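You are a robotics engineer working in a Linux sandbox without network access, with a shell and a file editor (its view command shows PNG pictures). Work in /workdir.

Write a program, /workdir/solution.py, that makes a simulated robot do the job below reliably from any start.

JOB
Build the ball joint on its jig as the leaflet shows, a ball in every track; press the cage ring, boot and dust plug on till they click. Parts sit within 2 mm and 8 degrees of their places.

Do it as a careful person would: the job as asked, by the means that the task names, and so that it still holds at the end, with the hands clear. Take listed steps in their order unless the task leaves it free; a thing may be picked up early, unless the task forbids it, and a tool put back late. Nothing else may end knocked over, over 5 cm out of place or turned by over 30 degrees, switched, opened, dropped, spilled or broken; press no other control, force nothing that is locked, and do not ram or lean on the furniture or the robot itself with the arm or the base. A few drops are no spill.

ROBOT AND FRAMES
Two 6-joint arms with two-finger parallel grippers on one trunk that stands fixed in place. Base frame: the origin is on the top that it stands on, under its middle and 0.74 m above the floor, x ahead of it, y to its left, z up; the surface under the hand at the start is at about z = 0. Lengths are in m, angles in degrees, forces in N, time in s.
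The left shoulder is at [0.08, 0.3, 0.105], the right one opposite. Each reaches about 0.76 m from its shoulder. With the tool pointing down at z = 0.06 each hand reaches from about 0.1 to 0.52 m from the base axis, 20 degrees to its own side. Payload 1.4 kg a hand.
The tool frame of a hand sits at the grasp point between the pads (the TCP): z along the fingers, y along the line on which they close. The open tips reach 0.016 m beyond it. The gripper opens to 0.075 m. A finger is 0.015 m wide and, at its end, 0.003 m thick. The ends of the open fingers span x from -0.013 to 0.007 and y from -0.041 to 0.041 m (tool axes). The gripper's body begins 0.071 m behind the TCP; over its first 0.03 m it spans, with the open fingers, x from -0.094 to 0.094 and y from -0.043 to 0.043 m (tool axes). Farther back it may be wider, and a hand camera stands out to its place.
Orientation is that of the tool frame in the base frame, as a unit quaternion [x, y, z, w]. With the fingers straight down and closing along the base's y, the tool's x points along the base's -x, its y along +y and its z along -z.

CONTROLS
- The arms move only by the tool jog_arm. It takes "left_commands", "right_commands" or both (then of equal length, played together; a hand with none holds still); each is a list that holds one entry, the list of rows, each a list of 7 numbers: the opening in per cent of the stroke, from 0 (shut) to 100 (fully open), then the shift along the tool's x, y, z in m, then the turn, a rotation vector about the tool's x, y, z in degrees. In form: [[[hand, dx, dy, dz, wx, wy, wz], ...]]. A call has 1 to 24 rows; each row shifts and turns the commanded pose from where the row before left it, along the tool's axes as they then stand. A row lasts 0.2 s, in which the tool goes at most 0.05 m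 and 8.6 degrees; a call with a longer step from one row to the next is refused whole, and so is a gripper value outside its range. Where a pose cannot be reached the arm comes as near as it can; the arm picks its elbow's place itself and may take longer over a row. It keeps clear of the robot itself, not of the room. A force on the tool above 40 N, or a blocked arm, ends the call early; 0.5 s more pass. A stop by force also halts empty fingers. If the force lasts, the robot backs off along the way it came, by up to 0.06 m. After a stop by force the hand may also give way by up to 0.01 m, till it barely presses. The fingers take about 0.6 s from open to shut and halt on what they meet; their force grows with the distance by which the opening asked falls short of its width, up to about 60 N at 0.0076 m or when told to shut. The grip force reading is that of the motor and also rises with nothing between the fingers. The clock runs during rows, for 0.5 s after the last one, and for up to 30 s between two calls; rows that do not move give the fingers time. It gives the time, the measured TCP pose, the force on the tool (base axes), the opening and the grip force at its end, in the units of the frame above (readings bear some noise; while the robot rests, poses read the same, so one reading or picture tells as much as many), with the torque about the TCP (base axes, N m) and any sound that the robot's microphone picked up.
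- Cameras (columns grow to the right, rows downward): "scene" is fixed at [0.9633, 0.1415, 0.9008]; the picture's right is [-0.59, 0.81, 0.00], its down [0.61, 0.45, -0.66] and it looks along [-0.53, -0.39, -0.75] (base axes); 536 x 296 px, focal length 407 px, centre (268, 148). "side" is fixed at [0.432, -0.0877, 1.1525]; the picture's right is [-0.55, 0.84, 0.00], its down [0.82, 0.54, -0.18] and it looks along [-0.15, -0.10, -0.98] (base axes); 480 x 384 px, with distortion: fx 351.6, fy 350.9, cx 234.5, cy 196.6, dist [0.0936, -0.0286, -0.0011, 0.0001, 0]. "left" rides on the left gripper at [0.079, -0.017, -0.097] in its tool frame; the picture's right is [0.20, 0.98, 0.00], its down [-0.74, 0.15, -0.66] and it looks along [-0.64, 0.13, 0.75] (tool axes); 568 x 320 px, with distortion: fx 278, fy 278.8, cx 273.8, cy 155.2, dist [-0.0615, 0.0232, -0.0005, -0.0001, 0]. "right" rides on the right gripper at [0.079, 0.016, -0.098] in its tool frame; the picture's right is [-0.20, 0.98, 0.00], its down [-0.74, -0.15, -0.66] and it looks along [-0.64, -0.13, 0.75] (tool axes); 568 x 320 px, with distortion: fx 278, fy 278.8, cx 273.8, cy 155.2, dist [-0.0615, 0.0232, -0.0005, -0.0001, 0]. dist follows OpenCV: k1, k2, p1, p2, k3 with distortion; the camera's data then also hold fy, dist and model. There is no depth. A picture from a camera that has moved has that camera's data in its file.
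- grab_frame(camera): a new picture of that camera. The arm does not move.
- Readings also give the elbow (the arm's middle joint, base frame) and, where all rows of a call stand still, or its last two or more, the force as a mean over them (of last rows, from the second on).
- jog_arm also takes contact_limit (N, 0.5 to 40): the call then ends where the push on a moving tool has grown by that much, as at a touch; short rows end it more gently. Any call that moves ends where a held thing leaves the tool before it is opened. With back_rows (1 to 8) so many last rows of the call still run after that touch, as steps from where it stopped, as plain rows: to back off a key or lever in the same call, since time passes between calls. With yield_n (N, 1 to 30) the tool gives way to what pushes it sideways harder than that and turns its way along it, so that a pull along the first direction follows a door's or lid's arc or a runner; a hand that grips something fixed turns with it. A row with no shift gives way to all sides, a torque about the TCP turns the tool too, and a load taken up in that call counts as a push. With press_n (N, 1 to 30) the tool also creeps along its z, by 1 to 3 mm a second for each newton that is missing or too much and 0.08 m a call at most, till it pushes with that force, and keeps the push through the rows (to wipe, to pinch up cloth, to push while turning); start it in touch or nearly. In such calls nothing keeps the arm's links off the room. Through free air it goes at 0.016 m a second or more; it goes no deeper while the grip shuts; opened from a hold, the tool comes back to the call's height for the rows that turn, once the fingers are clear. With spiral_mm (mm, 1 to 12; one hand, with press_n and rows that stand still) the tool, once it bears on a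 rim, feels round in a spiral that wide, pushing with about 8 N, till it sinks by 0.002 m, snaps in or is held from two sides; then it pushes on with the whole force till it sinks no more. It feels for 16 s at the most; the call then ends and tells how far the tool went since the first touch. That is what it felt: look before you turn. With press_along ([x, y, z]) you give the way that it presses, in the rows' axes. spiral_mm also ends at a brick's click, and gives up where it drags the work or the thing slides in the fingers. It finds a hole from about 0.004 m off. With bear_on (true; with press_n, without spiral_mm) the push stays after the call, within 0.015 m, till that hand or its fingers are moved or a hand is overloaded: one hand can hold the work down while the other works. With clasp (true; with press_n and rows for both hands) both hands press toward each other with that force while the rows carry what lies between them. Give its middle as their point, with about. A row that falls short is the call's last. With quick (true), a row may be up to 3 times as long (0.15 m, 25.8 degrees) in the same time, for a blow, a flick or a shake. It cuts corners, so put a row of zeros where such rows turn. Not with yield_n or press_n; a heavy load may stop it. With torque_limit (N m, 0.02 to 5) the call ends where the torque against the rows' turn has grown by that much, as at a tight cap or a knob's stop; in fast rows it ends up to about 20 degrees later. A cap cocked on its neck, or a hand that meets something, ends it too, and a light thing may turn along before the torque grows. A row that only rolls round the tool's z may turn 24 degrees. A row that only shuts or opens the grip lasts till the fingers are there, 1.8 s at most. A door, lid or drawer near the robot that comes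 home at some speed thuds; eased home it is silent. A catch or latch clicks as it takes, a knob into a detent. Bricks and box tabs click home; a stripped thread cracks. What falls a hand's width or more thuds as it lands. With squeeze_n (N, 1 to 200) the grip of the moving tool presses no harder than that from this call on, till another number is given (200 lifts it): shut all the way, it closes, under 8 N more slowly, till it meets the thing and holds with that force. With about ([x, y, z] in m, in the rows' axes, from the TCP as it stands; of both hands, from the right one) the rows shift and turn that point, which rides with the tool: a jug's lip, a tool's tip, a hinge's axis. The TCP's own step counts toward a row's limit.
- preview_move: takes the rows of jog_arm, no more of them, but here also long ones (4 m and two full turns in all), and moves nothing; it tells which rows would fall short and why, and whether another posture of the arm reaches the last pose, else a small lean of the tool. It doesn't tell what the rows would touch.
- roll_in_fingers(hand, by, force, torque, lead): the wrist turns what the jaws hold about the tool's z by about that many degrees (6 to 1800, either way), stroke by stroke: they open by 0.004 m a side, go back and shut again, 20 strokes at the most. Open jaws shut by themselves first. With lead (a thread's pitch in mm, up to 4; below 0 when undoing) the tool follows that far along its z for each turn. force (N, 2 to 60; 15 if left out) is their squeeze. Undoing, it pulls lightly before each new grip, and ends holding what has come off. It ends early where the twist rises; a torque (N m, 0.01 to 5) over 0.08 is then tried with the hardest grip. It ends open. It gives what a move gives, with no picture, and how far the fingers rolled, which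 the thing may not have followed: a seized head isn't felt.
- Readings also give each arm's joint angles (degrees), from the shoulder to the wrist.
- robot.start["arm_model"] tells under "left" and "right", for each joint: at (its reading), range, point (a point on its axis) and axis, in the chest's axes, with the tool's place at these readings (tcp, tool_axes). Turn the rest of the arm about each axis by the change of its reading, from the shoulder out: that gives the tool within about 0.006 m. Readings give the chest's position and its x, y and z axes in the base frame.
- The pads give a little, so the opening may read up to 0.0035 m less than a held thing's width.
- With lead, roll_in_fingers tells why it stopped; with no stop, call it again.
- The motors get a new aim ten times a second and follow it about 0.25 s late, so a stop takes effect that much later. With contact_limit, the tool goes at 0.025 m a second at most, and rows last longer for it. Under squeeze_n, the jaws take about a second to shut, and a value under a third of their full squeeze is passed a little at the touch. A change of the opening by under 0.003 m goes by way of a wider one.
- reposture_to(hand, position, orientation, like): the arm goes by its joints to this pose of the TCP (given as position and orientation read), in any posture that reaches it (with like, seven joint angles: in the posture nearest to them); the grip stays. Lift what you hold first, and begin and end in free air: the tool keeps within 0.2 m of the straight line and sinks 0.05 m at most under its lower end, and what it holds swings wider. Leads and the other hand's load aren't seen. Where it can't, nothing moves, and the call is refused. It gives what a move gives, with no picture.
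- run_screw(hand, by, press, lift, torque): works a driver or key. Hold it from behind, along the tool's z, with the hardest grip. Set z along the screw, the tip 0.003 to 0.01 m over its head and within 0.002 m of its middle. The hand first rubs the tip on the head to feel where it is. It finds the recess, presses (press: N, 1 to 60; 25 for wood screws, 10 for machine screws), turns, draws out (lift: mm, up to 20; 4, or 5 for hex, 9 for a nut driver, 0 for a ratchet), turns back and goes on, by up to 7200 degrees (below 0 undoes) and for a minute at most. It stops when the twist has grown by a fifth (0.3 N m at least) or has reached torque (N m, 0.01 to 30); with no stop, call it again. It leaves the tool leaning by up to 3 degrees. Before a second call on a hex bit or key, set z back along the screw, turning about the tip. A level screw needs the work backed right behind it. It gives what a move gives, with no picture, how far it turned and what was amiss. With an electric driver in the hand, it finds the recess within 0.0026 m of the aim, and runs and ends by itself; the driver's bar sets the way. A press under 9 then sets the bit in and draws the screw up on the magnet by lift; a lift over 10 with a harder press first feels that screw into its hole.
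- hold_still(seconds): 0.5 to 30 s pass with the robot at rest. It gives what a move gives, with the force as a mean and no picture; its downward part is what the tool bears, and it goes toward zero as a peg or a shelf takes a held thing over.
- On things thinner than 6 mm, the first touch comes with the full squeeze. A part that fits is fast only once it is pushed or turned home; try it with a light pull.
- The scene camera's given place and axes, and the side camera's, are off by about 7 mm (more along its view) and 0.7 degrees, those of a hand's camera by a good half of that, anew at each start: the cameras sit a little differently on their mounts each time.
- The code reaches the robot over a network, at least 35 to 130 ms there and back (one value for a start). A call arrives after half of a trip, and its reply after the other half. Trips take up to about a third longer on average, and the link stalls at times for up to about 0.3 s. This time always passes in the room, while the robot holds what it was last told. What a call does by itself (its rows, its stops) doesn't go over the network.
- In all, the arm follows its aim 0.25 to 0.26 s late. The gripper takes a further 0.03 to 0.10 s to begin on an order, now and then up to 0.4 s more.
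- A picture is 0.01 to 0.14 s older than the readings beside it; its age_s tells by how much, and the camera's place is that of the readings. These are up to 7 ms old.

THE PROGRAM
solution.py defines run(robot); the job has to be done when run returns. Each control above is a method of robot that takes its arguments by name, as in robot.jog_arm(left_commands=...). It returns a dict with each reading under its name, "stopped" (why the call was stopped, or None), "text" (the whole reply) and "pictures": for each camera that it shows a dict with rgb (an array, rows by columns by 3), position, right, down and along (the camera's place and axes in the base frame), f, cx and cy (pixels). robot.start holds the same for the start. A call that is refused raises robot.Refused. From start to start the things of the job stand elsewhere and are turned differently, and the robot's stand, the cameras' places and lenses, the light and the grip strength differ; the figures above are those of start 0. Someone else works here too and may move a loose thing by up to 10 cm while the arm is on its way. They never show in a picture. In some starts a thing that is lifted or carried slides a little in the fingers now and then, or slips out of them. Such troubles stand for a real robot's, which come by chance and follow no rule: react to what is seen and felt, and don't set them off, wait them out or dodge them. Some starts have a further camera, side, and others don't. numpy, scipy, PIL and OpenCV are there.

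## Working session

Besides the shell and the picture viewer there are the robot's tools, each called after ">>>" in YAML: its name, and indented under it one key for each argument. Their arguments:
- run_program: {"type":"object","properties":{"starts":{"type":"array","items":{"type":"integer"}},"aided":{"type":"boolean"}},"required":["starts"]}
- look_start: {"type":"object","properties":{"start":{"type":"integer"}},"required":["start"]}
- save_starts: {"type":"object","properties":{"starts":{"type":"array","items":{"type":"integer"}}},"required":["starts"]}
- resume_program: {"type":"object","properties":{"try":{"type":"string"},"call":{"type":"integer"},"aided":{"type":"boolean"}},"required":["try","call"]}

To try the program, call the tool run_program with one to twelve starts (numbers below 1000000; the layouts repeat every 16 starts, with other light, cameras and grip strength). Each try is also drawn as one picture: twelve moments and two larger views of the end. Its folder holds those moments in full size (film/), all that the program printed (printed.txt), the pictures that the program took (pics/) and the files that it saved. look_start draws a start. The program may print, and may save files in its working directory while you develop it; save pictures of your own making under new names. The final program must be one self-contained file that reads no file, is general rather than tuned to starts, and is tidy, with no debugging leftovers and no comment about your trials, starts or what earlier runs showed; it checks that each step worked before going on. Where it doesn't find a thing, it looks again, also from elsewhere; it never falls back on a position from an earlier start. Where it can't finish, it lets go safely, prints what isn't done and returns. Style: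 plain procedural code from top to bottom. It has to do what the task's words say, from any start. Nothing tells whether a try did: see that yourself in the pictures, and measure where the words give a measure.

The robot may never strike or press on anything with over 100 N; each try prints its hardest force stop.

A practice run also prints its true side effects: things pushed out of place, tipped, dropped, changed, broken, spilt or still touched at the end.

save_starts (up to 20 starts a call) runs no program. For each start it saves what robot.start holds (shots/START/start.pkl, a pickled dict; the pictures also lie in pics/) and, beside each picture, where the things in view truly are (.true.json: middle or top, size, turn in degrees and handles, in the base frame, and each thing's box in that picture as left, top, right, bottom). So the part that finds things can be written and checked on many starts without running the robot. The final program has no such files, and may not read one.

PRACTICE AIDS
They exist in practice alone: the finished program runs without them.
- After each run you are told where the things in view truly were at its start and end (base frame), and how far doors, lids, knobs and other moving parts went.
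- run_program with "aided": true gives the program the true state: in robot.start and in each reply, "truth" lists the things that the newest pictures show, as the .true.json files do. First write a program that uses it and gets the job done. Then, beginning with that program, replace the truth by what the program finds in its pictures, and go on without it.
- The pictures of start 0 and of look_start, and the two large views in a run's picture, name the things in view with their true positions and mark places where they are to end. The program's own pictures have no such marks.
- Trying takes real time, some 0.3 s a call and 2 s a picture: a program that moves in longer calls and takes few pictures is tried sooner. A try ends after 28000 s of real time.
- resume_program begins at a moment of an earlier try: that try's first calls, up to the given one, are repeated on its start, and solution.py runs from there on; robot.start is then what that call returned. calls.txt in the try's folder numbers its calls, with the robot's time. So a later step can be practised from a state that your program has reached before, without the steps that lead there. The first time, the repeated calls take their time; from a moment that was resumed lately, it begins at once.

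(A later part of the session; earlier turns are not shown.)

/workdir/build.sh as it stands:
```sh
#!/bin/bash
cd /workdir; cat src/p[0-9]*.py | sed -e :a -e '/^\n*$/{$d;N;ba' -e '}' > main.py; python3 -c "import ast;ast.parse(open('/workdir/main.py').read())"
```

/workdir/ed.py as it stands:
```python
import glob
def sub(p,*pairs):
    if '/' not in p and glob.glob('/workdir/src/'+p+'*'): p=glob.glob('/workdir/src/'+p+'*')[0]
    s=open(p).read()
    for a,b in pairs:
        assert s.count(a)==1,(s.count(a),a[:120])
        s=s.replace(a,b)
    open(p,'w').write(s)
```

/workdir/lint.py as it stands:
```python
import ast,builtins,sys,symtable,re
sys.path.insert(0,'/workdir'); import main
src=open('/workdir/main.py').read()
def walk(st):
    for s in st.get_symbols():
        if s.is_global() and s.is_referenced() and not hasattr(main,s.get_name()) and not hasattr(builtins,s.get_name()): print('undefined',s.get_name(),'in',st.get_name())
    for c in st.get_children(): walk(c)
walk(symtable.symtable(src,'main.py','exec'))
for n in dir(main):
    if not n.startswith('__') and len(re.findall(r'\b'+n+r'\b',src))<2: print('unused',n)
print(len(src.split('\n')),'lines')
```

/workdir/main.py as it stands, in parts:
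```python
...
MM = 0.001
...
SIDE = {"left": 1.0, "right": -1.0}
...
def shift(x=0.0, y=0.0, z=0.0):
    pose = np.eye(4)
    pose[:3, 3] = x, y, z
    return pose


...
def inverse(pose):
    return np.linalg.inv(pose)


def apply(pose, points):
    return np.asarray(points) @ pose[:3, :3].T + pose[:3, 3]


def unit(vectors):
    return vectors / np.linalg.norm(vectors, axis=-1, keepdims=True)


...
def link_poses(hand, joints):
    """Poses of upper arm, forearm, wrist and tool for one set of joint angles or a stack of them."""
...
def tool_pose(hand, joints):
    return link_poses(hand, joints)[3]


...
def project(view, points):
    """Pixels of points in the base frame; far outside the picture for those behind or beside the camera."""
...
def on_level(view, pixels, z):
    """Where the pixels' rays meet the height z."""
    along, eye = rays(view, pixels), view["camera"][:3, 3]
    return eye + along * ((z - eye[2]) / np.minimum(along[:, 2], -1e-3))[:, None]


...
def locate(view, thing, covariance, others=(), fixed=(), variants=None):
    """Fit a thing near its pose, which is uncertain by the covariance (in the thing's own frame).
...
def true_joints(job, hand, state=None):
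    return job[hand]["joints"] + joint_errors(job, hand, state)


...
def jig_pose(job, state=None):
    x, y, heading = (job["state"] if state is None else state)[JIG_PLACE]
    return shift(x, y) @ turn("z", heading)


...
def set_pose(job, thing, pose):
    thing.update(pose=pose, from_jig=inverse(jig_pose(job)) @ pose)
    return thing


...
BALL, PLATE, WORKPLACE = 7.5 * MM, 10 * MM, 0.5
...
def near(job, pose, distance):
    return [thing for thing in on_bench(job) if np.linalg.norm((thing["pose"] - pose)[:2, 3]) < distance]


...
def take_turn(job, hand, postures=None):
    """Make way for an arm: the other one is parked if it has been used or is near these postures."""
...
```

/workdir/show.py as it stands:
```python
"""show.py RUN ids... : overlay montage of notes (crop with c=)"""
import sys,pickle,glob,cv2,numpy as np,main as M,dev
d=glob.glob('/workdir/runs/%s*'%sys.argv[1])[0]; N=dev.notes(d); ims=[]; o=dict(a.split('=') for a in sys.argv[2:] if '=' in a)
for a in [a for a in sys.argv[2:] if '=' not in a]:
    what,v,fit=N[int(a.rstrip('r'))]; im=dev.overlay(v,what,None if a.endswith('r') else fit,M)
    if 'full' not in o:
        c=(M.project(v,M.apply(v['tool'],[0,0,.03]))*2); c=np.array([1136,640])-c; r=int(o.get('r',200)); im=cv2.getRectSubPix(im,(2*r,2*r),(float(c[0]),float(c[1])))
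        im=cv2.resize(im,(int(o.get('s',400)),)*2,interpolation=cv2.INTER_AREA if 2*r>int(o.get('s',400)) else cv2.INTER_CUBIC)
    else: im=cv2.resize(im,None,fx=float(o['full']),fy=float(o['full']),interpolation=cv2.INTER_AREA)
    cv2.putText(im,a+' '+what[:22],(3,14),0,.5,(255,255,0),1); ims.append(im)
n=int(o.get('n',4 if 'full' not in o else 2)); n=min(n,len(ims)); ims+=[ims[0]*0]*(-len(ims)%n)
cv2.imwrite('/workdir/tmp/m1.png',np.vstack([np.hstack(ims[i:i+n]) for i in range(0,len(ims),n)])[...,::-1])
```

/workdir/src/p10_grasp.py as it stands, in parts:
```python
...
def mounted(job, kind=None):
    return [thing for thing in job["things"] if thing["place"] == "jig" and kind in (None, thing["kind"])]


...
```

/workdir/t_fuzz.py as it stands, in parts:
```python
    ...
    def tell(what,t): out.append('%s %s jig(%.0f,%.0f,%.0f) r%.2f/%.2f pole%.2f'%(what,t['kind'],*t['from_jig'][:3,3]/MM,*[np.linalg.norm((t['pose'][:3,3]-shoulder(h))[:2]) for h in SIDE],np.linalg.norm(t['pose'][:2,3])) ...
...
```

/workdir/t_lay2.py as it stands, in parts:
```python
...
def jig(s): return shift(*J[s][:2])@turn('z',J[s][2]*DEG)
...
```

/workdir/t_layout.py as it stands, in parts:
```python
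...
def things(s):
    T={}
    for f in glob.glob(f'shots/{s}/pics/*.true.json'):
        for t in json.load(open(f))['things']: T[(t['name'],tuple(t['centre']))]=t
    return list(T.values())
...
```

```bash
cd /workdir; sed -n 1,341p src/p09*.py
```

```text
# ---------------------------------------------------------------- telling things from the bench

def hues(view):
    """Per pixel: how green, how blue against red, and how bright it is, on a log scale."""
    red, green, blue = cv2.split(np.log(cv2.GaussianBlur(view["rgb"].astype(np.float32), (0, 0), 1.3) + 4))
    return np.dstack([green - (red + blue) / 2, blue - red, green])


def mark_bare(job, view):
    """Mark the pixels that show bare bench, by the hue that prevails in front of the jig."""
    view["hues"] = hues(view)
    pixels = project(view, job["front spots"])
    pixels = pixels[in_picture(view, pixels)]
    samples = job[view["hand"]].setdefault("bench samples", [])
    samples += list(sample(view["hues"], pixels[sample(np.uint8(view["fingers"]), pixels) == 0]))
    table = np.array(samples[-1500:]).reshape(-1, 3)
    bench = np.median(table, 0)
    for reach in (3, 1.5, 1):
        bench = np.median(table[np.linalg.norm((table - bench)[:, :2] / [0.015, 0.03], axis=1) < reach + 1], 0)
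    view["hues"] -= np.float32(bench)
    calm = cv2.GaussianBlur(view["energy"], (0, 0), 1.0) < 30
    view["bare"] = (np.linalg.norm(view["hues"][..., :2] / [0.018, 0.04], axis=2) < 1) & (view["hues"][..., 2] > -0.8) & calm & ~view["fingers"]


def chart_view(job, view):
    """Enter the bare bench of a view in the chart; behind the jig only as far as it runs on unbroken from the front."""
    chart, eye = job["chart"], view["camera"][:3, 3]
    offsets = chart["local"] - apply(inverse(jig_pose(job)), eye)
    _, patches = cv2.connectedComponents(cv2.erode(np.uint8(view["bare"]), np.ones((3, 3)), borderValue=0))
    patches = sample(np.float32(patches), project(view, apply(jig_pose(job), chart["local"])), cv2.INTER_NEAREST)
    in_front = chart["local"][..., 0] < LEAFLET_LINE
    behind = np.isin(patches, patches[in_front]) & (offsets[..., 0] > 0.8 * abs(offsets[..., 1]))
    chart["bare"] |= (patches > 0) & (in_front | behind) & (np.linalg.norm(offsets, axis=2) < 0.6)


# ---------------------------------------------------------------- spotting parts
#
# A thing on the bench carries a merit, which tells how sure it is that the thing is there.

RIMS = {"outer race": [(39.75, 25.2), (39.75, 0)], "ball cage": [(27.85, 0), (23.7, 2.7)],
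        "inner race": [(15.2, 32.5), (8.8, 32.5), (22.6, 19.4)], "cage ring": [(27.9, 10), (23.75, 10), (27.85, 0)],
        "boot": [(42.65, 0), (41.4, 8), (15.55, 68), (11.25, 68)], "dust plug": [(14.6, 10), (7.7, 28.4)]}
LEAST_SCORE = {"outer race": 0.5, "ball cage": 0.55, "inner race": 0.4, "cage ring": 0.62, "boot": 0.52, "dust plug": 0.5}
BALL, PLATE, WORKPLACE = 7.5 * MM, 10 * MM, 0.5


def rim_matches(view, kinds):
    """Places on the bench at which the picture shows circles like those of these kinds of part."""
    cell, layers, found = 0.002, {}, []
    corner = view["camera"][:2, 3] + view["camera"][:2, 2] * 0.3 - 0.45
    image = np.dstack([view["tones"], view["energy"] / (view["energy"] + 16) * ~view["fingers"]])
    x, y = np.meshgrid(*[np.arange(-25, 26) * cell / MM] * 2, indexing="ij")
    waves = np.cos(2 * np.arctan2(y, x)), np.sin(2 * np.arctan2(y, x))
    for kind in kinds:
        total = 0
        for radius, z in RIMS[kind]:
            if z not in layers:
                flat = bird_view(view, image, corner, (450, 450), z * MM, cell)
                gx, gy = cv2.Sobel(flat[..., :3], -1, 0, 1), cv2.Sobel(flat[..., :3], -1, 1, 0)
                weight = flat[..., 3] / ((gx * gx + gy * gy).sum(2) + 1)
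                layers[z] = (gx * gx - gy * gy).sum(2) * weight, 2 * (gx * gy).sum(2) * weight
            band = np.exp(-((np.hypot(x, y) - radius) / 1.8) ** 2)
            for layer, wave in zip(layers[z], waves):
                total = total + cv2.filter2D(layer, -1, np.float32(band * wave / band.sum())) / len(RIMS[kind])
        found += [(kind, corner + peak * cell) for peak in peaks(total, 3, 11) if total[tuple(peak)] > 0.15]
    return found


def part_merit(view, kind, fit):
    """Above 0 if a fit is good enough, and in the right colours, to be such a part."""
    if fit is None or fit["points"] < 45:
        return -1.0
    green, blue, light = sample(view["hues"], project(view, apply(fit["pose"], fit["edges"][:, :3]))).T
    if kind == "dust plug":
        coloured = np.median(green) < -0.12
    elif kind == "boot":
        coloured = np.percentile(blue, 15) < -0.2 or np.median(light) < -0.6
    elif kind == "cage ring" or kind == "ball cage":
        coloured = np.median(green) > -0.12 and np.median(blue) < 0.15
    else:
        coloured = np.median(green) > -0.12 and abs(np.median(blue)) < 0.2
    return fit["score"] - LEAST_SCORE[kind] if coloured else -1.0


def ball_cues(view, middles, count=16):
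    """What speaks for and against a ball with its middle at each point of a grid."""
    pixels, toward = np.float32(project(view, middles)), middles - view["camera"][:3, 3]
    across = np.cross(toward, [1e-6, 0, 1])
    right, up = (np.float32(project(view, middles + BALL * unit(axis)) - pixels) for axis in (across, np.cross(across, toward)))
    outward = [right * np.float32(np.cos(a)) + up * np.float32(np.sin(a)) for a in np.arange(count) * 2 * np.pi / count]

    def ring(image, size):
        return sum(sample(image, pixels + size * way) for way in outward) / len(outward)

    outlined = 0
    for way, tangent in zip(outward, outward[count // 4:] + outward):
        u, v = np.moveaxis(tangent, -1, 0)
        outlined = outlined + (sample(view["grain"], pixels + way) * np.dstack([v * v - u * u, -2 * u * v])).sum(2) / (u * u + v * v + 1e-9)
    green, blue, light = cv2.split(view["hues"])
    bench, plate = np.exp(-(green / 0.03) ** 2 - (blue / 0.07) ** 2), np.clip((blue - 0.3) * 3, 0, 1)
    busy = view["energy"] / (view["energy"] + 30)
    return np.dstack([outlined / len(outward), ring(bench, 1.7), ring(plate, 1.7), ring(plate, 0.7), ring(busy, 0.55),
                      ring(np.clip((light - 0.25) * 5, 0, 1), 0.75), np.tanh(ring(light, 0.3)) ** 2, np.ones(pixels.shape[:2])])


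def ball_odds(view, middles):
    """Log odds for a ball at each point of a grid."""
    return ball_cues(view, middles) @ [14.0, 7.0, 3.5, -15.0, 6.5, -6.5, -8.0, -13.5]


def spots_round(view, middle, reach, step=0.7 * MM):
    """A grid of places round a point, square to the line of sight."""
    steps = np.arange(-round(reach / step), round(reach / step) + 1) * step
    return middle + np.dstack(np.meshgrid(steps, steps)) @ np.linalg.svd([middle - view["camera"][:3, 3]])[2][1:]


def centre_ball(job, view, rough):
    """The exact middle of a ball and how like one it looks: its outline is faint, but it is busy where it mirrors the room."""
    grid, toward = spots_round(view, rough, 16 * MM, 0.35 * MM), unit(view["camera"][:3, 3] - rough)
    offsets, inner = (grid[13:-13, 13:-13] - rough) / BALL, (slice(33, -33),) * 2
    facing = np.sqrt(np.clip(1 - (offsets ** 2).sum(2), 0, 1))
    room = 2 * facing * (offsets[..., 2] + facing * toward[2]) > toward[2] - 0.03
    rest = (np.linalg.norm(offsets, axis=2) < 1.5) & ~room
    parts = [thing for thing in mounted(job) if thing["kind"] != "ball" and over_plate(job, rough)]
    seen = np.float32(in_sight(view, (grid + BALL * toward).reshape(-1, 3), parts).reshape(grid.shape[:2]))
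    busy = sample(view["energy"] / (view["energy"] + 60), project(view, grid)) * seen
    inside, outside = (cv2.filter2D(busy, -1, area / area.sum()) / np.maximum(cv2.filter2D(seen, -1, area / area.sum()), 0.7) for area in (room, rest))
    likeness = 1.6 * (inside - outside)[inner] + ball_cues(view, grid[inner], 40)[..., 0]
    return grid[inner].reshape(-1, 3)[likeness.argmax()], likeness.max()


def over_plate(job, points):
    return (abs(apply(inverse(jig_pose(job)), points)[..., :2]) < [0.064, 0.07]).all(-1)


def spot_balls(job, view):
    """Places and log odds of what looks like a ball and is no other known thing."""
    height, width = view["rgb"].shape[:2]
    pixels, eye = np.dstack(np.meshgrid(np.arange(width), np.arange(height))), view["camera"][:3, 3]
    low, high = on_level(view, pixels, BALL), on_level(view, pixels, BALL + PLATE)
    middles = np.where(over_plate(job, high)[:, None], high, low).reshape(height, width, 3)
    usable = (np.linalg.norm(middles - eye, axis=2) < 0.55) & in_picture(view, pixels, 10)
    usable &= np.linalg.norm(middles - jig_pose(job)[:3, 3], axis=2) < WORKPLACE
    usable &= cv2.dilate(np.uint8(view["fingers"]), np.ones((9, 9))) == 0
    odds = ball_odds(view, middles)
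    cells = tuple(peaks((odds + 2) * usable, 12, 13).T)
    points, odds = middles[cells], odds[cells]
    for thing in job["things"]:
        if thing["kind"] != "ball":
            size = 0.044 if thing["kind"] == "jig" else SHAPES[thing["kind"]]["radius"] + (thing["place"] == "bench") * 8 * MM
            apart = (np.linalg.norm((points - thing["pose"][:3, 3])[:, :2], axis=1) > size) & ~behind_thing(points, eye, thing)
            points, odds = points[apart], odds[apart]
    return zip(points, odds)


def forget(job, thing):
    job["things"] = [other for other in job["things"] if other is not thing]


def on_bench(job, kind=None):
    return [thing for thing in job["things"] if thing["place"] == "bench" and kind in (None, thing["kind"])]


def near(job, pose, distance):
    return [thing for thing in on_bench(job) if np.linalg.norm((thing["pose"] - pose)[:2, 3]) < distance]


def on_leaflet(job, view, pose, radius):
    """Whether something seen behind the jig has no bare bench round it, and so is only a picture."""
    pixels = project(view, apply(pose, circle(radius / MM + 14, 0)[:, :3] * MM))
    return (inverse(jig_pose(job)) @ pose)[0, 3] > LEAFLET_LINE and sample(np.float32(view["bare"]), pixels).mean() < 0.25


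def enter_parts(job, view):
    """Enter the parts that a view shows. Of two in one place, the better fit stays."""
    used = [thing["kind"] for thing in job["things"] if thing["place"] != "bench"]
    for kind, place in rim_matches(view, [kind for kind in RIMS if kind not in used]):
        pose = shift(*place)
        distance = np.linalg.norm(pose[:3, 3] - view["camera"][:3, 3])
        if distance > 0.6 or np.linalg.norm(place - jig_pose(job)[:2, 3]) > WORKPLACE:
            continue
        if over_plate(job, pose[:3, 3]) or on_leaflet(job, view, pose, SHAPES[kind]["radius"]):
            continue
        fit = locate(view, {"kind": kind, "pose": pose}, spread((3, 3, 3), (1, 1, 6)), job["things"][:1], variants=headings(kind, 10 * DEG))
        merit = part_merit(view, kind, fit)
        if merit > 0:
            merit *= min(1.0, fit["points"] / len(SHAPES[kind]["edges"]) * 2.5)
            rivals = near(job, fit["pose"], SHAPES[kind]["radius"] + 8 * MM)
            if all(rival["kind"] == "ball" or rival["score"] + rival["merit"] < fit["score"] + merit for rival in rivals):
                for rival in rivals:
                    forget(job, rival)
                part = {"kind": kind, "place": "bench", "merit": merit, "score": fit["score"]}
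                job["things"].append(set_pose(job, part, upright(fit["pose"], 0.0)))


def enter_balls(job, view):
    """Enter the balls that a view shows, and doubt those that it should show and does not."""
    eye, missed = view["camera"][:3, 3], on_bench(job, "ball")
    for middle, odds in spot_balls(job, view):
        pose, merit = shift(*middle) @ shift(z=-BALL), min(odds + 1.5, 5) / 20
        known = [ball for ball in near(job, pose, 0.02) if ball["kind"] == "ball"]
        merit -= 0.07 * sum(np.linalg.norm((jig_pose(job) @ decoy - pose)[:2, 3]) < 0.015 for decoy in job["decoys"])
        if not known and merit > 0 and not on_leaflet(job, view, pose, BALL):
            job["things"].append(set_pose(job, {"kind": "ball", "place": "bench", "merit": merit}, pose))
        elif known and any(known[0] is ball for ball in missed):
            if merit > 0.1:
                x, y, _ = (middle + known[0]["pose"][:3, 3]) / 2
                set_pose(job, known[0], shift(x, y, PLATE * over_plate(job, [x, y, 0])))
            known[0]["merit"] = min(known[0]["merit"] + merit, 0.5)
            missed = [ball for ball in missed if ball is not known[0]]
    for ball in missed:
        rim = ball["pose"][:3, 3] + np.array([(-14, 0, 8), (14, 0, 8), (0, -14, 8), (0, 14, 8)]) * MM
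        if np.linalg.norm(rim[0] - eye) < 0.45 and in_sight(view, rim, [thing for thing in job["things"] if thing is not ball]).all():
            ball["merit"] -= 0.1 if ball["merit"] < 0.3 or ball_odds(view, spots_round(view, rim.mean(0), 8 * MM)).max() < -5 else 0
        if ball["merit"] <= 0:
            forget(job, ball)


# ---------------------------------------------------------------- spotting a part that has fallen
#
# It may lean on something, or lie on its side at one of these tilts (degrees).

LYING = {"inner race": (90, 118), "boot": (112,), "dust plug": (66, 115)}


def attitudes(kind):
    """Poses, about its middle, in which a fallen part may have come to rest."""
    leans = [turn("z", a) @ turn("y", tilt * DEG) for tilt in (0, 15, 30, 45) + LYING.get(kind, ())
             for a in np.linspace(0, 2 * np.pi, min(tilt // 3 + 1, 24), endpoint=False)]
    return [lean @ heading @ shift(z=-SHAPES[kind]["height"] / 2) for lean in leans for heading in headings(kind, 15 * DEG) or [np.eye(4)]]


def edge_points(kind, pose):
    return apply(pose, SHAPES[kind]["edges"][:, :3] * MM)


def dropped(job, kind, pose):
    """The pose, raised or lowered till the part rests on the bench or on the work."""
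    points, ground = edge_points(kind, pose), 0.0
    for thing in mounted(job):
        x, y, radius, top = SHAPES[thing["kind"]]["hull"].T
        local = apply(inverse(thing["pose"]), points)
        under = np.hypot(local[:, :1] - x, local[:, 1:2] - y) < radius
        ground = np.maximum(ground, (under * (top + thing["pose"][2, 3])).max(1))
    return shift(z=(ground - points[:, 2]).max()) @ pose


def strange_pixels(job, view, place, radius):
    """Where, near a place, a view shows something of that size that is neither bench nor plate nor a known part."""
    x, y = np.meshgrid(*[np.arange(-0.36, 0.36, CELL)] * 2)
    grid = np.dstack([place[0] + x, place[1] + y, np.full(x.shape, PLATE + MM)])
    pixels, known = project(view, grid), [thing for thing in standing(job) if thing["kind"] != "ball"]
    strange = sample(np.float32(~view["bare"] & (view["hues"][..., 1] < 0.4)), pixels)
    strange *= in_sight(view, grid.reshape(-1, 3), known).reshape(x.shape)
    strange *= np.where(job["chart"]["bare"][chart_cells(job, grid)] | over_plate(job, grid), 1, 0.4)
    share = cv2.GaussianBlur(strange, (0, 0), radius / CELL / 1.5) * np.exp(-(np.hypot(x, y) / (0.25 + 0.02 * job["searches"])) ** 2)
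    return [pixels[tuple(cell)] for cell in peaks(share - 0.1, 3, 9)]


def is_fallen_part(job, view, kind, fit):
    """Whether a fit is good, rests on enough of the part's edges, and has it lying on something."""
    if part_merit(view, kind, fit) <= 0 or fit["points"] < 0.2 * len(SHAPES[kind]["edges"]):
        return False
    return over_plate(job, fit["pose"][:3, 3]) or -8 * MM < edge_points(kind, fit["pose"])[:, 2].min() < 16 * MM


def enter_fallen(job, view, lost):
    """Look for a lost part in any attitude. It is entered once two views agree on it."""
    kind, part = lost["kind"], {"kind": lost["kind"], "place": "bench", "merit": 0.2}
    for from_jig in lost["glimpses"]:
        fit = locate(view, dict(part, pose=jig_pose(job) @ from_jig), spread(3, 3), mounted(job))
        note(job, "perched " + kind, view, fit)
        if is_fallen_part(job, view, kind, fit):
            for ball in near(job, fit["pose"] @ shift(z=SHAPES[kind]["height"] / 2), SHAPES[kind]["radius"] + 8 * MM):
                if ball["kind"] == "ball":
                    forget(job, ball)
            job["things"].append(set_pose(job, {**part, "score": fit["score"], "lost at": lost["from_jig"]}, fit["pose"]))
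            return
    for pixel in strange_pixels(job, view, (jig_pose(job) @ lost["from_jig"])[:3, 3], SHAPES[kind]["radius"]):
        guess = shift(*on_level(view, pixel, PLATE + SHAPES[kind]["height"] / 2)[0])
        variants = [inverse(guess) @ dropped(job, kind, guess @ attitude) for attitude in attitudes(kind)]
        fit = locate(view, dict(part, pose=guess), spread(7, 6), mounted(job), variants=variants)
        note(job, "fallen " + kind, view, fit)
        if is_fallen_part(job, view, kind, fit):
            lost["glimpses"].append(inverse(jig_pose(job)) @ fit["pose"])
            suspect(job, fit["pose"][:3, 3], 0.05)


def lose(job, thing, reach):
    """A thing is not where it was thought to be; it may lie anywhere within about that reach."""
    forget(job, thing)
    suspect(job, thing["pose"][:3, 3], reach)
    if thing["kind"] != "ball":
        job["lost"] = {"kind": thing["kind"], "from_jig": thing.get("lost at", inverse(jig_pose(job)) @ thing["pose"]), "glimpses": []}


# ---------------------------------------------------------------- searching the bench

SURE = 0.12


def start_search(job):
    """Spots on the bench, each with the chance that a part lies there unseen."""
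    x, y = (grid.ravel() for grid in np.meshgrid(np.arange(-0.4, 0.33, 0.03), np.arange(-0.6, 0.61, 0.03)))
    spots = apply(jig_pose(job), np.c_[x, y, 0 * x])
    within = (np.min([np.linalg.norm(spots - shoulder(hand), axis=1) for hand in SIDE], 0) < 0.72) & (np.hypot(x, y) < WORKPLACE)
    job.update(spots=spots[within], decoys=[], searches=0, lost=None)
    job["front spots"] = spots[(abs(x + 0.04) < 0.2) & (abs(y) < 0.45) & (np.hypot(x, y) > 0.09)]
    job["doubt"] = job["usual"] = (np.exp(-(np.hypot(x, y) / 0.34) ** 2) * np.where((x > LEAFLET_LINE) | (x < -0.3), 0.4, 1))[within]


def insight(job, hand, postures):
    """The chance that each posture's picture reveals a ball on each spot."""
    seen, distances, steepness = sightings(job, hand, postures, job["spots"])
    return seen * np.interp(distances, [0.3, 0.45, 0.65], [0.85, 0.55, 0.0]) * np.interp(steepness, [0.25, 0.55], [0.3, 1])


def observe(job, view):
    """Take in all that a view shows of the bench."""
    refresh(job)
    mark_bare(job, view)
    chart_view(job, view)
    enter_parts(job, view)
    if job["lost"] is not None and job["lost"]["kind"] in missing(job):
        enter_fallen(job, view, job["lost"])
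    enter_balls(job, view)
    chart_obstacles(job)
    shown = insight(job, view["hand"], view["joints"][None])[0] * in_sight(view, job["spots"] + [0, 0, BALL], standing(job))
    bare = sample(cv2.blur(np.float32(view["bare"]), (9, 9)), project(view, job["spots"]))
    job["doubt"] = job["doubt"] * (1 - shown * (0.3 + 0.7 * bare)) + 0.01 * job["usual"]
    job[view["hand"]]["novelty"] *= 1 - 0.8 * np.exp(-(posture_distances(job[view["hand"]]["bank"], view["joints"]) / 0.6) ** 2)
    note(job, "observe", view, None)


def make_ready(job, hand):
    """Correct an arm's readings before its first use, and take in what its camera saw meanwhile."""
    if "calibrated" not in job[hand]:
        for view in calibrate(job, hand):
            observe(job, view)
```

```bash
cd /workdir; grep -n "jig" -A14 src/p03*.py | sed -n 1,70p; cat t_lay2.py | head -50; python3 show.py 037_start194 22 23 full=1.0 2>&1 | tail -3
```

```text
1:# ---------------------------------------------------------------- the shapes of jig and parts (mm)
2-#
3-# Each shape stands on z = 0. Lobes, bolt holes, cage fingers and hexagon corners lie on its x axis,
4:# ball tracks 30 degrees from it; the jig's label is on its -x side. A shape has
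5-#   edges   rows of a point and the edge's direction there
6-#   walls   cones (r0, z0, r1, z1) whose outline depends on the view
7-#   solid   tells which points lie inside it
8-#   hull    upright cylinders (x, y, radius, top) that enclose it
9-#   period  the turn after which it looks the same, 0 if it is round
10-
11-def circle(radius, z, x=0.0, y=0.0, start=0.0, end=2 * np.pi):
12-    count = max(4, int(radius * (end - start) / 2.5), int((end - start) * 1.3))
13-    a = start + (np.arange(count) + 0.5) * (end - start) / count
14-    return np.c_[x + radius * np.cos(a), y + radius * np.sin(a), np.full(count, z), -np.sin(a), np.cos(a), 0 * a]
15-
16-
17-def line(start, end):
18-    start, span = np.array(start, float), np.subtract(end, start)
--
71:def jig_solid(x, y, z):
72-    radius, u, v = folded(x, y)
73-    post = (u + v * np.tan(SIXTH / 2) < np.interp(z, [42.5, 48.5], [8.9, 5.2])) & (z < 48.2)
74-    discs = radius < np.interp(z, [18.9, 19.0, 22.7, 24.5], [40.5, 27.9, 27.9, 26.2], right=0)
75-    return post | discs | (abs(x) < 54.9) & (abs(y) < 61) & (z < 9.2)
76-
77-
78-def outer_solid(x, y, z):
79-    radius, u, v = folded(x, y)
80-    return (z > 0) & (z < 25.5) & (radius > 28.95) & (radius < 39.2) & (off_track(u, v, 27.25) > 8.0)
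81-
82-
83-def inner_solid(x, y, z):
84-    radius, u, v = folded(x, y)
85-    return (z > 0) & ((radius < 14.85) & (z < 31.9) | (z < 18.9) & (radius < 22.35) & (off_track(u, v, 29.0) > 9.2))
--
112:    "jig": shape([rectangle(-55.15, 55.15, 61.3, 9.4), rectangle(-55.15, 55.15, 61.3, 0), circle(40.8, 19.2), circle(40.8, 9.9),
113-                  circle(28.2, 19.2), hexagon(5.55, 48.5), hexagon(9.2, 24.7),
114-                  sixfold(line((9.2, 0, 24.7), (9.2, 0, 42.5)), line((9.2, 0, 42.5), (5.55, 0, 48.5)))]
115:                 + [circle(4.35, 11.7, x, y) for x, y in SCREWS], [], jig_solid,
116-                 [(0, 0, 60, 10), (0, 0, 41, 25), (0, 0, 9.2, 48.5)] + [(x, y, 9, 12.5) for x, y in SCREWS], np.pi),
117-    "outer race": shape([circle(39.75, 25.2), circle(39.75, 0.6), tracked_wall(28.75, 27.25, 7.8, 26.1, True),
118-                         sixfold(circle(2.1, 26.1, 34.0))], [(39.75, 0, 39.75, 26)], outer_solid, [(0, 0, 40, 26)], SIXTH),
119-    "ball cage": shape([circle(27.85, 0), circle(23.7, 0), sixfold(cage_finger())], [], cage_solid, [(0, 0, 28, 18.5)], SIXTH),
120-    "inner race": shape([circle(15.2, 32.1), circle(15.1, 19.1), hexagon(9.5, 33.1), hexagon(9.5, 0), tracked_wall(22.6, 29.0, 9.0, 19.4, False)],
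121-                        [(15.1, 19.6, 15.1, 32)], inner_solid, [(0, 0, 22.5, 19.6), (0, 0, 15.2, 34)], SIXTH),
122-    "ball": shape([np.zeros((0, 6))], [], lambda x, y, z: x ** 2 + y ** 2 + (z - 7.5) ** 2 < 7.3 ** 2, [(0, 0, 7.5, 15)]),
123-    "cage ring": shape([circle(27.85, 0), circle(27.9, 10.1), circle(23.75, 10), circle(23.85, 0)], [(27.8, 1, 27.8, 10)],
124-                       revolved([(27.85, 0.1), (27.85, 9.8)], 23.85), [(0, 0, 28, 12)]),
125-    "boot": shape([circle(*rim) for rim in BOOT_RIMS] + [circle(11.25, 68.1)], [(15.8, 50, 15.8, 66)],
126-                  revolved(sorted(BOOT_RIMS + BOOT_FOLDS, key=lambda corner: corner[1])),
127-                  [(0, 0, 44, 8), (0, 0, 32.5, 25), (0, 0, 28.2, 36), (0, 0, 23.7, 46), (0, 0, 15.6, 69.5)]),
128-    "dust plug": shape([circle(14.4, 9.8), circle(14.8, 13.2), circle(7.7, 14.3), circle(7.75, 28.4)], [(7.65, 14, 7.65, 28)],
129-                       revolved([(10, 0), (10, 9.8), (14.4, 9.9), (14.8, 12.9), (7.7, 13), (7.7, 28.2)]),
from t_layout import *
from main import *
J={0:(.330,-.017,90),1:(.292,-.175,45),4:(.221,-.104,45),14:(.2215,-.175,45),3:(.174,.221,135),2:(.283,.271,0),6:(.283,.17,0),10:(.283,.07,0)}
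for a,b in ((8,0),(15,0),(5,2),(7,2),(9,6),(11,6),(13,6),(12,10)): J[a]=J[b]
def jig(s): return shift(*J[s][:2])@turn('z',J[s][2]*DEG)
PARTS=('outer race','ball cage','inner race','steel ball','cage ring','rubber boot','dust plug')
def dist(t,p):
    if t['name'] in PARTS: return np.linalg.norm(p-t['centre'][:2])-t['size'][0]/2
    l=abs(apply(turn('z',-t['yaw']*DEG),np.r_[p-t['centre'][:2],0])[:2])-np.array(t['size'][:2])/2
    return np.linalg.norm(np.maximum(l,0))+min(l.max(),0)
if __name__=='__main__':
  for s in range(16):
    T=things(s); P=jig(s); print(s,'jig r L %.2f R %.2f'%tuple(np.linalg.norm((P[:3,3]-shoulder(h))[:2]) for h in SIDE),end=' | ')
    for t in T:
        if t['name'] in PARTS:
            p=np.array(t['centre'][:2]); g=min((dist(u,p)-t['size'][0]/2,u['name']) for u in T if u is not t)
            l=apply(inverse(P),np.array(t['centre']))/MM; r=[np.linalg.norm(p-shoulder(h)[:2]) for h in SIDE]
            if g[0]<.012 or min(r)>.45 or min(r)<.13 or t['name']=='steel ball' and (t['centre'][2]>.01 or abs(l[:2]).max()<80): print('%s(%.0f,%.0f,z%.0f) r%.2f/%.2f gap%.0f:%s;'%(t['name'].split()[-1],*l,*r,g[0]/MM,g[1].split()[-1]),end=' ')
    print()
```

View /workdir/tmp/m1.png

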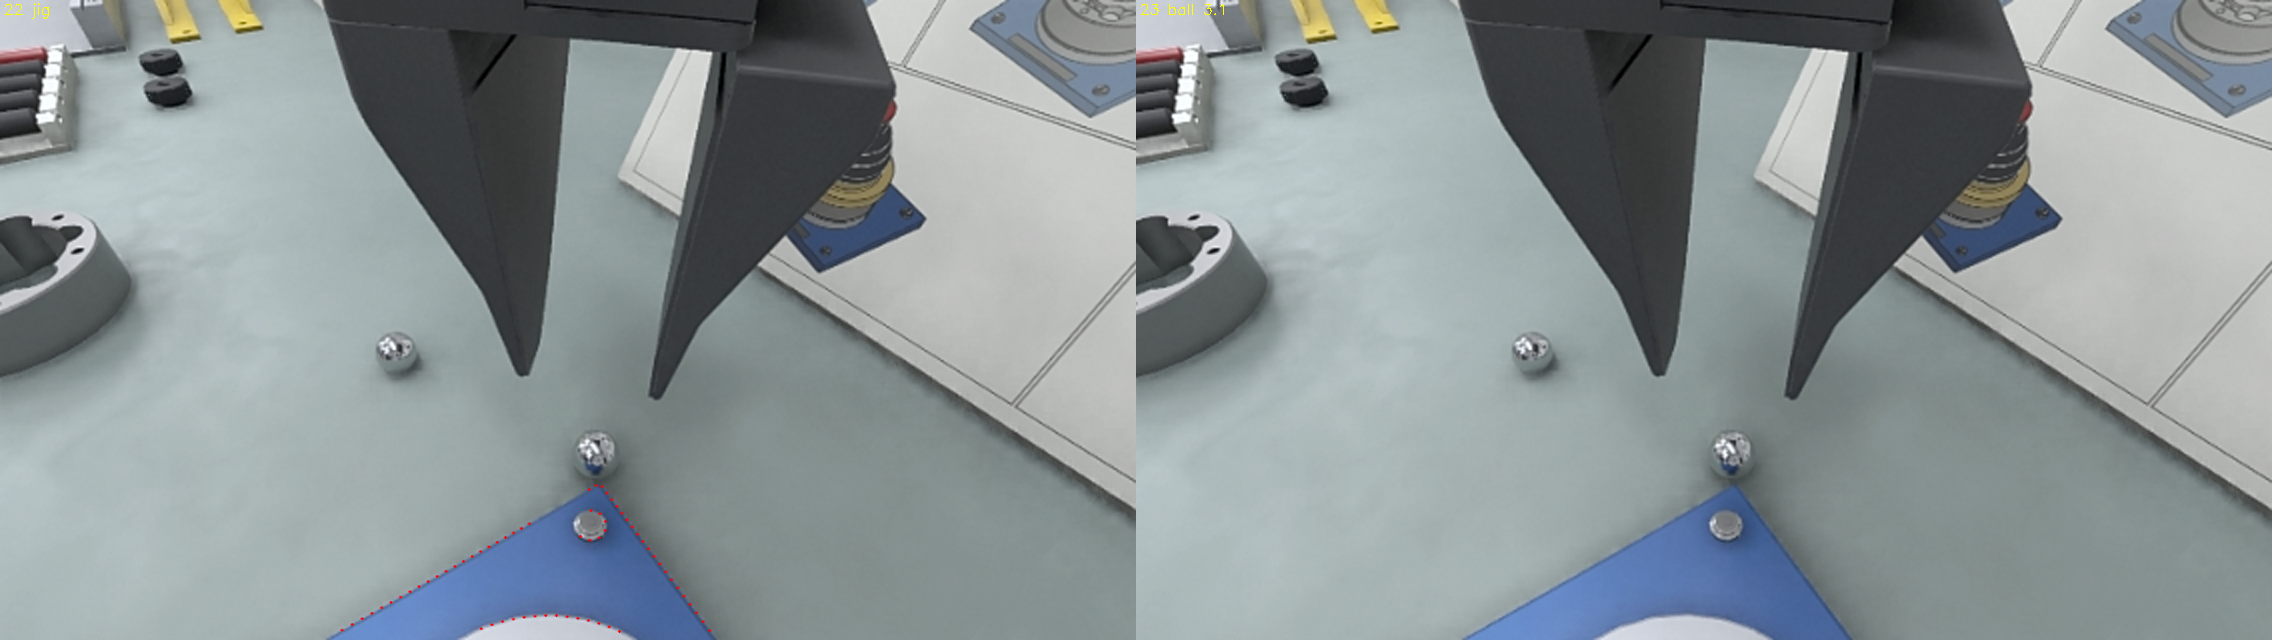

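```bash
cd /workdir; cat > t_edge.py <<'EOF'
from t_lay2 import *
for s in range(16):
    P=jig(s)
    for t in things(s):
        if t['name']=='steel ball':
            l=apply(inverse(P),np.array(t['centre']))/MM
            if abs(l[:2]).max()<95 or l[2]>10: print(s,l.round(0))
EOF
python3 t_edge.py; grep -n "over_plate\|PLATE" src/*.py | cut -c1-210
```

```text
2 [61. 71.  8.]
2 [-45.  28.  18.]
4 [ -7. -51.  18.]
6 [ 23. -50.  18.]
6 [-52.  18.  18.]
6 [47. 30. 18.]
11 [47. 35. 18.]
11 [ 34. -38.  18.]
12 [-159. -123.   18.]
14 [  25. -268.   18.]
14 [-49.  -6.  18.]
15 [-30. -53.  18.]
src/p09_survey.py:44:BALL, PLATE, WORKPLACE = 7.5 * MM, 10 * MM, 0.5
src/p09_survey.py:124:    parts = [thing for thing in mounted(job) if thing["kind"] != "ball" and over_plate(job, rough)]
src/p09_survey.py:132:def over_plate(job, points):
src/p09_survey.py:140:    low, high = on_level(view, pixels, BALL), on_level(view, pixels, BALL + PLATE)
src/p09_survey.py:141:    middles = np.where(over_plate(job, high)[:, None], high, low).reshape(height, width, 3)
src/p09_survey.py:182:        if over_plate(job, pose[:3, 3]) or on_leaflet(job, view, pose, SHAPES[kind]["radius"]):
src/p09_survey.py:208:                set_pose(job, known[0], shift(x, y, PLATE * over_plate(job, [x, y, 0])))
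src/p09_survey.py:251:    grid = np.dstack([place[0] + x, place[1] + y, np.full(x.shape, PLATE + MM)])
src/p09_survey.py:255:    strange *= np.where(job["chart"]["bare"][chart_cells(job, grid)] | over_plate(job, grid), 1, 0.4)
src/p09_survey.py:264:    return over_plate(job, fit["pose"][:3, 3]) or -8 * MM < edge_points(kind, fit["pose"])[:, 2].min() < 16 * MM
src/p09_survey.py:280:        guess = shift(*on_level(view, pixel, PLATE + SHAPES[kind]["height"] / 2)[0])
src/p10_grasp.py:37:    if thing["kind"] == "ball" and over_plate(job, thing["pose"][:3, 3]):
src/p11_take.py:31:        ball.update(sights=[], foot=(PLATE, 2.0) if over_plate(job, on_level(view, project(view, middle), BALL + PLATE)[0]) else (0.0, 0.2))
src/p11_take.py:43:    perched = over_plate(job, thing["pose"][:3, 3]) or tilt_of(thing["pose"]) > 4 * DEG
src/p11_take.py:94:    lift(job, hand, (work if over_plate(job, tool[:3, 3]) else CLUTTER) + MARGIN - lowest)
src/p11_take.py:137:    return [ball for ball in on_bench(job, "ball") if ball["merit"] > SURE and over_plate(job, ball["pose"][:3, 3])]
src/p11_take.py:216:    if kind == "ball" and over_plate(job, thing["pose"][:3, 3]):
```

```bash
cd /workdir; rm -rf tmp/src_037; cp -r src tmp/src_037; cat > tmp/e1.py <<'EOF'
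from ed import sub
sub('p11',("fit = locate(view, thing, doubt)\n","fit = locate(view, thing, doubt, mounted(job))\n"),
("""def relocate_ball(job, view, ball, reach):""",
'''def lies_on_plate(job, view, ball, middle):
    """Whether a ball seen at that point lies on the jig's plate. Near its far edge only the earlier views can tell."""
    low, high = (on_level(view, project(view, middle), BALL + foot)[0] for foot in (0.0, PLATE))
    if not over_plate(job, high, 2 * MM) or over_plate(job, low, 4 * MM):
        return over_plate(job, high, 2 * MM)
    eyes, seen = apply(jig_pose(job), np.array(ball["spotted"])).transpose(1, 0, 2)
    misses = [np.linalg.norm(np.cross(point - eyes, unit(seen - eyes)), axis=1).clip(0, 12 * MM).sum() for point in (low, high)]
    return misses[1] < misses[0]


def relocate_ball(job, view, ball, reach):'''),
("if over_plate(job, on_level(view, project(view, middle), BALL + PLATE)[0]) else","if lies_on_plate(job, view, ball, middle) else"))
sub('p09',('''def over_plate(job, points):
    return (abs(apply(inverse(jig_pose(job)), points)[..., :2]) < [0.064, 0.07]).all(-1)''',
'''def over_plate(job, points, margin=9 * MM):
    return (abs(apply(inverse(jig_pose(job)), points)[..., :2]) < np.add([0.055, 0.061], margin)).all(-1)'''),
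("np.where(over_plate(job, high)[:, None]","np.where(over_plate(job, high, 3 * MM)[:, None]"),
('''        known = [ball for ball in near(job, pose, 0.02) if ball["kind"] == "ball"]
''','''        known = [ball for ball in near(job, pose, 0.02) if ball["kind"] == "ball"]
        spotted = [apply(inverse(jig_pose(job)), np.array([eye, middle]))]
'''),
('''{"kind": "ball", "place": "bench", "merit": merit}, pose))''','''{"kind": "ball", "place": "bench", "merit": merit, "spotted": spotted}, pose))'''),
('''                set_pose(job, known[0], shift(x, y, PLATE * over_plate(job, [x, y, 0])))
''','''                set_pose(job, known[0], shift(x, y, PLATE * over_plate(job, [x, y, 0], 3 * MM)))["spotted"] += spotted
'''),
('''    away += 0.5 * np.minimum(places[:, 1] * SIDE[hand], 0.45)
''','''    away += sum(np.minimum(np.linalg.norm((elbows - place)[:, :2], axis=1), 0.22) for place in shunned)
    away += 0.5 * np.minimum(places[:, 1] * SIDE[hand], 0.45)
'''),
('''    places = tool_pose(hand, arm["bank"])[:, :3, 3]
    away =''','''    elbows, _, places = (poses[:, :3, 3] for poses in link_poses(hand, arm["bank"])[1:])
    away ='''))
sub('p12',("take_turn(job, hand, goal[None])","take_turn(job, hand, np.array([true_joints(job, hand), goal]))"))
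sub('p07',('''    trail = job[hand]["trail"][::-1][:10]
''','''    for part in (0.4, 1.0) if effort else ():
        swing = np.eye(6)[0] * part * (goal - start)
        yield from ([start, start + swing, goal], [start, goal - swing, goal])
    trail = job[hand]["trail"][::-1][:10]
'''),("straight, raised, back the way it came, or by a detour.","straight, raised, in a swing, back the way it came, or by a detour."))
EOF
PYTHONPATH=. python3 tmp/e1.py; sed -n 1,50p src/p02*.py; grep -n "^def apply" -A4 src/*.py; grep -n "^def unit" -A3 src/*.py; grep -n '"kind": kind, "place"\|"kind": "ball"' src/*.py | cut -c1-200; cat tmp/sol_dev.py
```

```text
# ---------------------------------------------------------------- the arms' geometry

UPPER_ARM, FOREARM, WRIST, TOOL = 0.264, (0.245, 0.06), 0.074, (0.044, 0.1662)
JOINT_RANGE = np.array([[-148, 173], [-88, 118], [2, 175], [-88, 88], [2, 178], [-118, 118]]) * DEG
STROKE = 0.075
TIP = 0.016


def shoulder(hand):
    return np.array([0.06, 0.3 * SIDE[hand], 0.105])


def link_poses(hand, joints):
    """Poses of upper arm, forearm, wrist and tool for one set of joint angles or a stack of them."""
    side, q = SIDE[hand], np.moveaxis(np.asarray(joints), -1, 0)
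    upper = shift(*shoulder(hand)) @ turn("z", -side * q[0]) @ shift(0.02) @ turn("y", q[1])
    fore = upper @ shift(z=UPPER_ARM) @ turn("y", q[2] - np.pi / 2)
    wrist = fore @ shift(FOREARM[0], 0, FOREARM[1]) @ turn("y", q[3] - np.pi / 2) @ shift(z=-WRIST)
    tool = wrist @ turn("x", side * (q[4] - np.pi / 2)) @ turn("z", side * q[5]) @ turn("y", np.pi)
    return upper, fore, wrist, tool @ shift(TOOL[0], 0, TOOL[1])


def tool_pose(hand, joints):
    return link_poses(hand, joints)[3]


def joints_for(hand, pose):
    """Joint angles for a tool pose or a stack of them; NaN where it is too far away."""
    side = SIDE[hand]
    wrist = (pose @ shift(-TOOL[0], 0, -TOOL[1]))[..., :3, 3] - shoulder(hand)
    heading = np.arctan2(wrist[..., 1], wrist[..., 0])
    local = turn("z", -heading) @ pose @ turn("y", np.pi)
    lean = np.arctan2(local[..., 0, 2], local[..., 2, 2])
    out = np.hypot(wrist[..., 0], wrist[..., 1]) - 0.02 + WRIST * np.sin(lean)
    up = wrist[..., 2] + WRIST * np.cos(lean)
    fore = np.hypot(*FOREARM)
    cos = (out ** 2 + up ** 2 - UPPER_ARM ** 2 - fore ** 2) / (2 * UPPER_ARM * fore)
    bend = np.arccos(np.where(abs(cos) <= 1, cos, np.nan))
    lift = np.arctan2(out, up) - np.arctan2(fore * np.sin(bend), UPPER_ARM + fore * cos)
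    elbow = bend + np.arctan2(FOREARM[1], FOREARM[0])
    sway = np.pi / 2 - side * np.arcsin(np.clip(local[..., 1, 2], -1, 1))
    roll = side * np.arctan2(local[..., 1, 0], local[..., 1, 1])
    return np.stack([-side * heading, lift, elbow, np.pi + lean - lift - elbow, sway, roll], -1)


def joint_room(joints):
    """Angle left to the nearest joint end, a nearly straight elbow counting as one; below 0 if out of reach."""
    room = np.minimum(joints - JOINT_RANGE[:, 0], JOINT_RANGE[:, 1] - joints).min(-1)
    return np.nan_to_num(np.minimum(room, (joints[..., 2] - 18 * DEG) / 3), nan=-1.0)

src/p01_head.py:69:def apply(pose, points):
src/p01_head.py-70-    return np.asarray(points) @ pose[:3, :3].T + pose[:3, 3]
src/p01_head.py-71-
src/p01_head.py-72-
src/p01_head.py-73-def unit(vectors):
src/p01_head.py:73:def unit(vectors):
src/p01_head.py-74-    return vectors / np.linalg.norm(vectors, axis=-1, keepdims=True)
src/p01_head.py-75-
src/p01_head.py-76-
src/p09_survey.py:192:                part = {"kind": kind, "place": "bench", "merit": merit, "score": fit["score"]}
src/p09_survey.py:205:            job["things"].append(set_pose(job, {"kind": "ball", "place": "bench", "merit": merit, "spotted": spotted}, pose))
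src/p12_place.py:259:            job["things"].append(set_pose(job, {"kind": kind, "place": "jig"}, jig_pose(job) @ seat @ shift(z=sits)))
src/p12_place.py:263:    part, seat, glimpses = {"kind": kind, "place": "bench", "merit": 0.2}, seats[0] @ shift(z=sits), job["lost"]["glimpses"]
import sys; sys.path.insert(0,'/workdir')
from main import *
import dev2
def body(job):
    prepare(job); print('missing',missing(job))
    while still_to_fit(job):
        kind=still_to_fit(job)[0]; job['snap'](kind); fit_part(job,kind)
    job['snap']('end'); stand_clear(job); print('DONE'); print('DONE',file=sys.__stdout__)
def run(robot): dev2.wrap_run(robot,body)
```

```bash
cd /workdir; ./build.sh; python3 lint.py; cp tmp/sol_dev.py solution.py; python3 t_noway.py | tail -7 | cut -c1-200
```

```text
undefined x in top
undefined y in top
undefined rim in top
2531 lines
5 0 None
10 0 None
0.2 False [  35.24   14.09   -1.48  155.91  310.     66.09   12.08   89.3    25.38 3781.76]
0.4 False [  35.24   14.09   -0.95  128.81  286.     66.09   14.64   89.3    25.38 3781.76]
0.6 False [  35.24   14.09   -0.95   90.74  250.     66.09   14.64   89.3    25.38 3781.76]
1 False [  35.24   14.09   -1.07   62.54  210.     66.09   14.64   89.3    25.38 3781.76]
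0.018413995498027393 [0.03 0.18 0.26] 0.038 2 [0.02 0.27 0.27] 0.0412 0 [-36.94 -21.88 115.04  74.96  85.11 -22.81]
```

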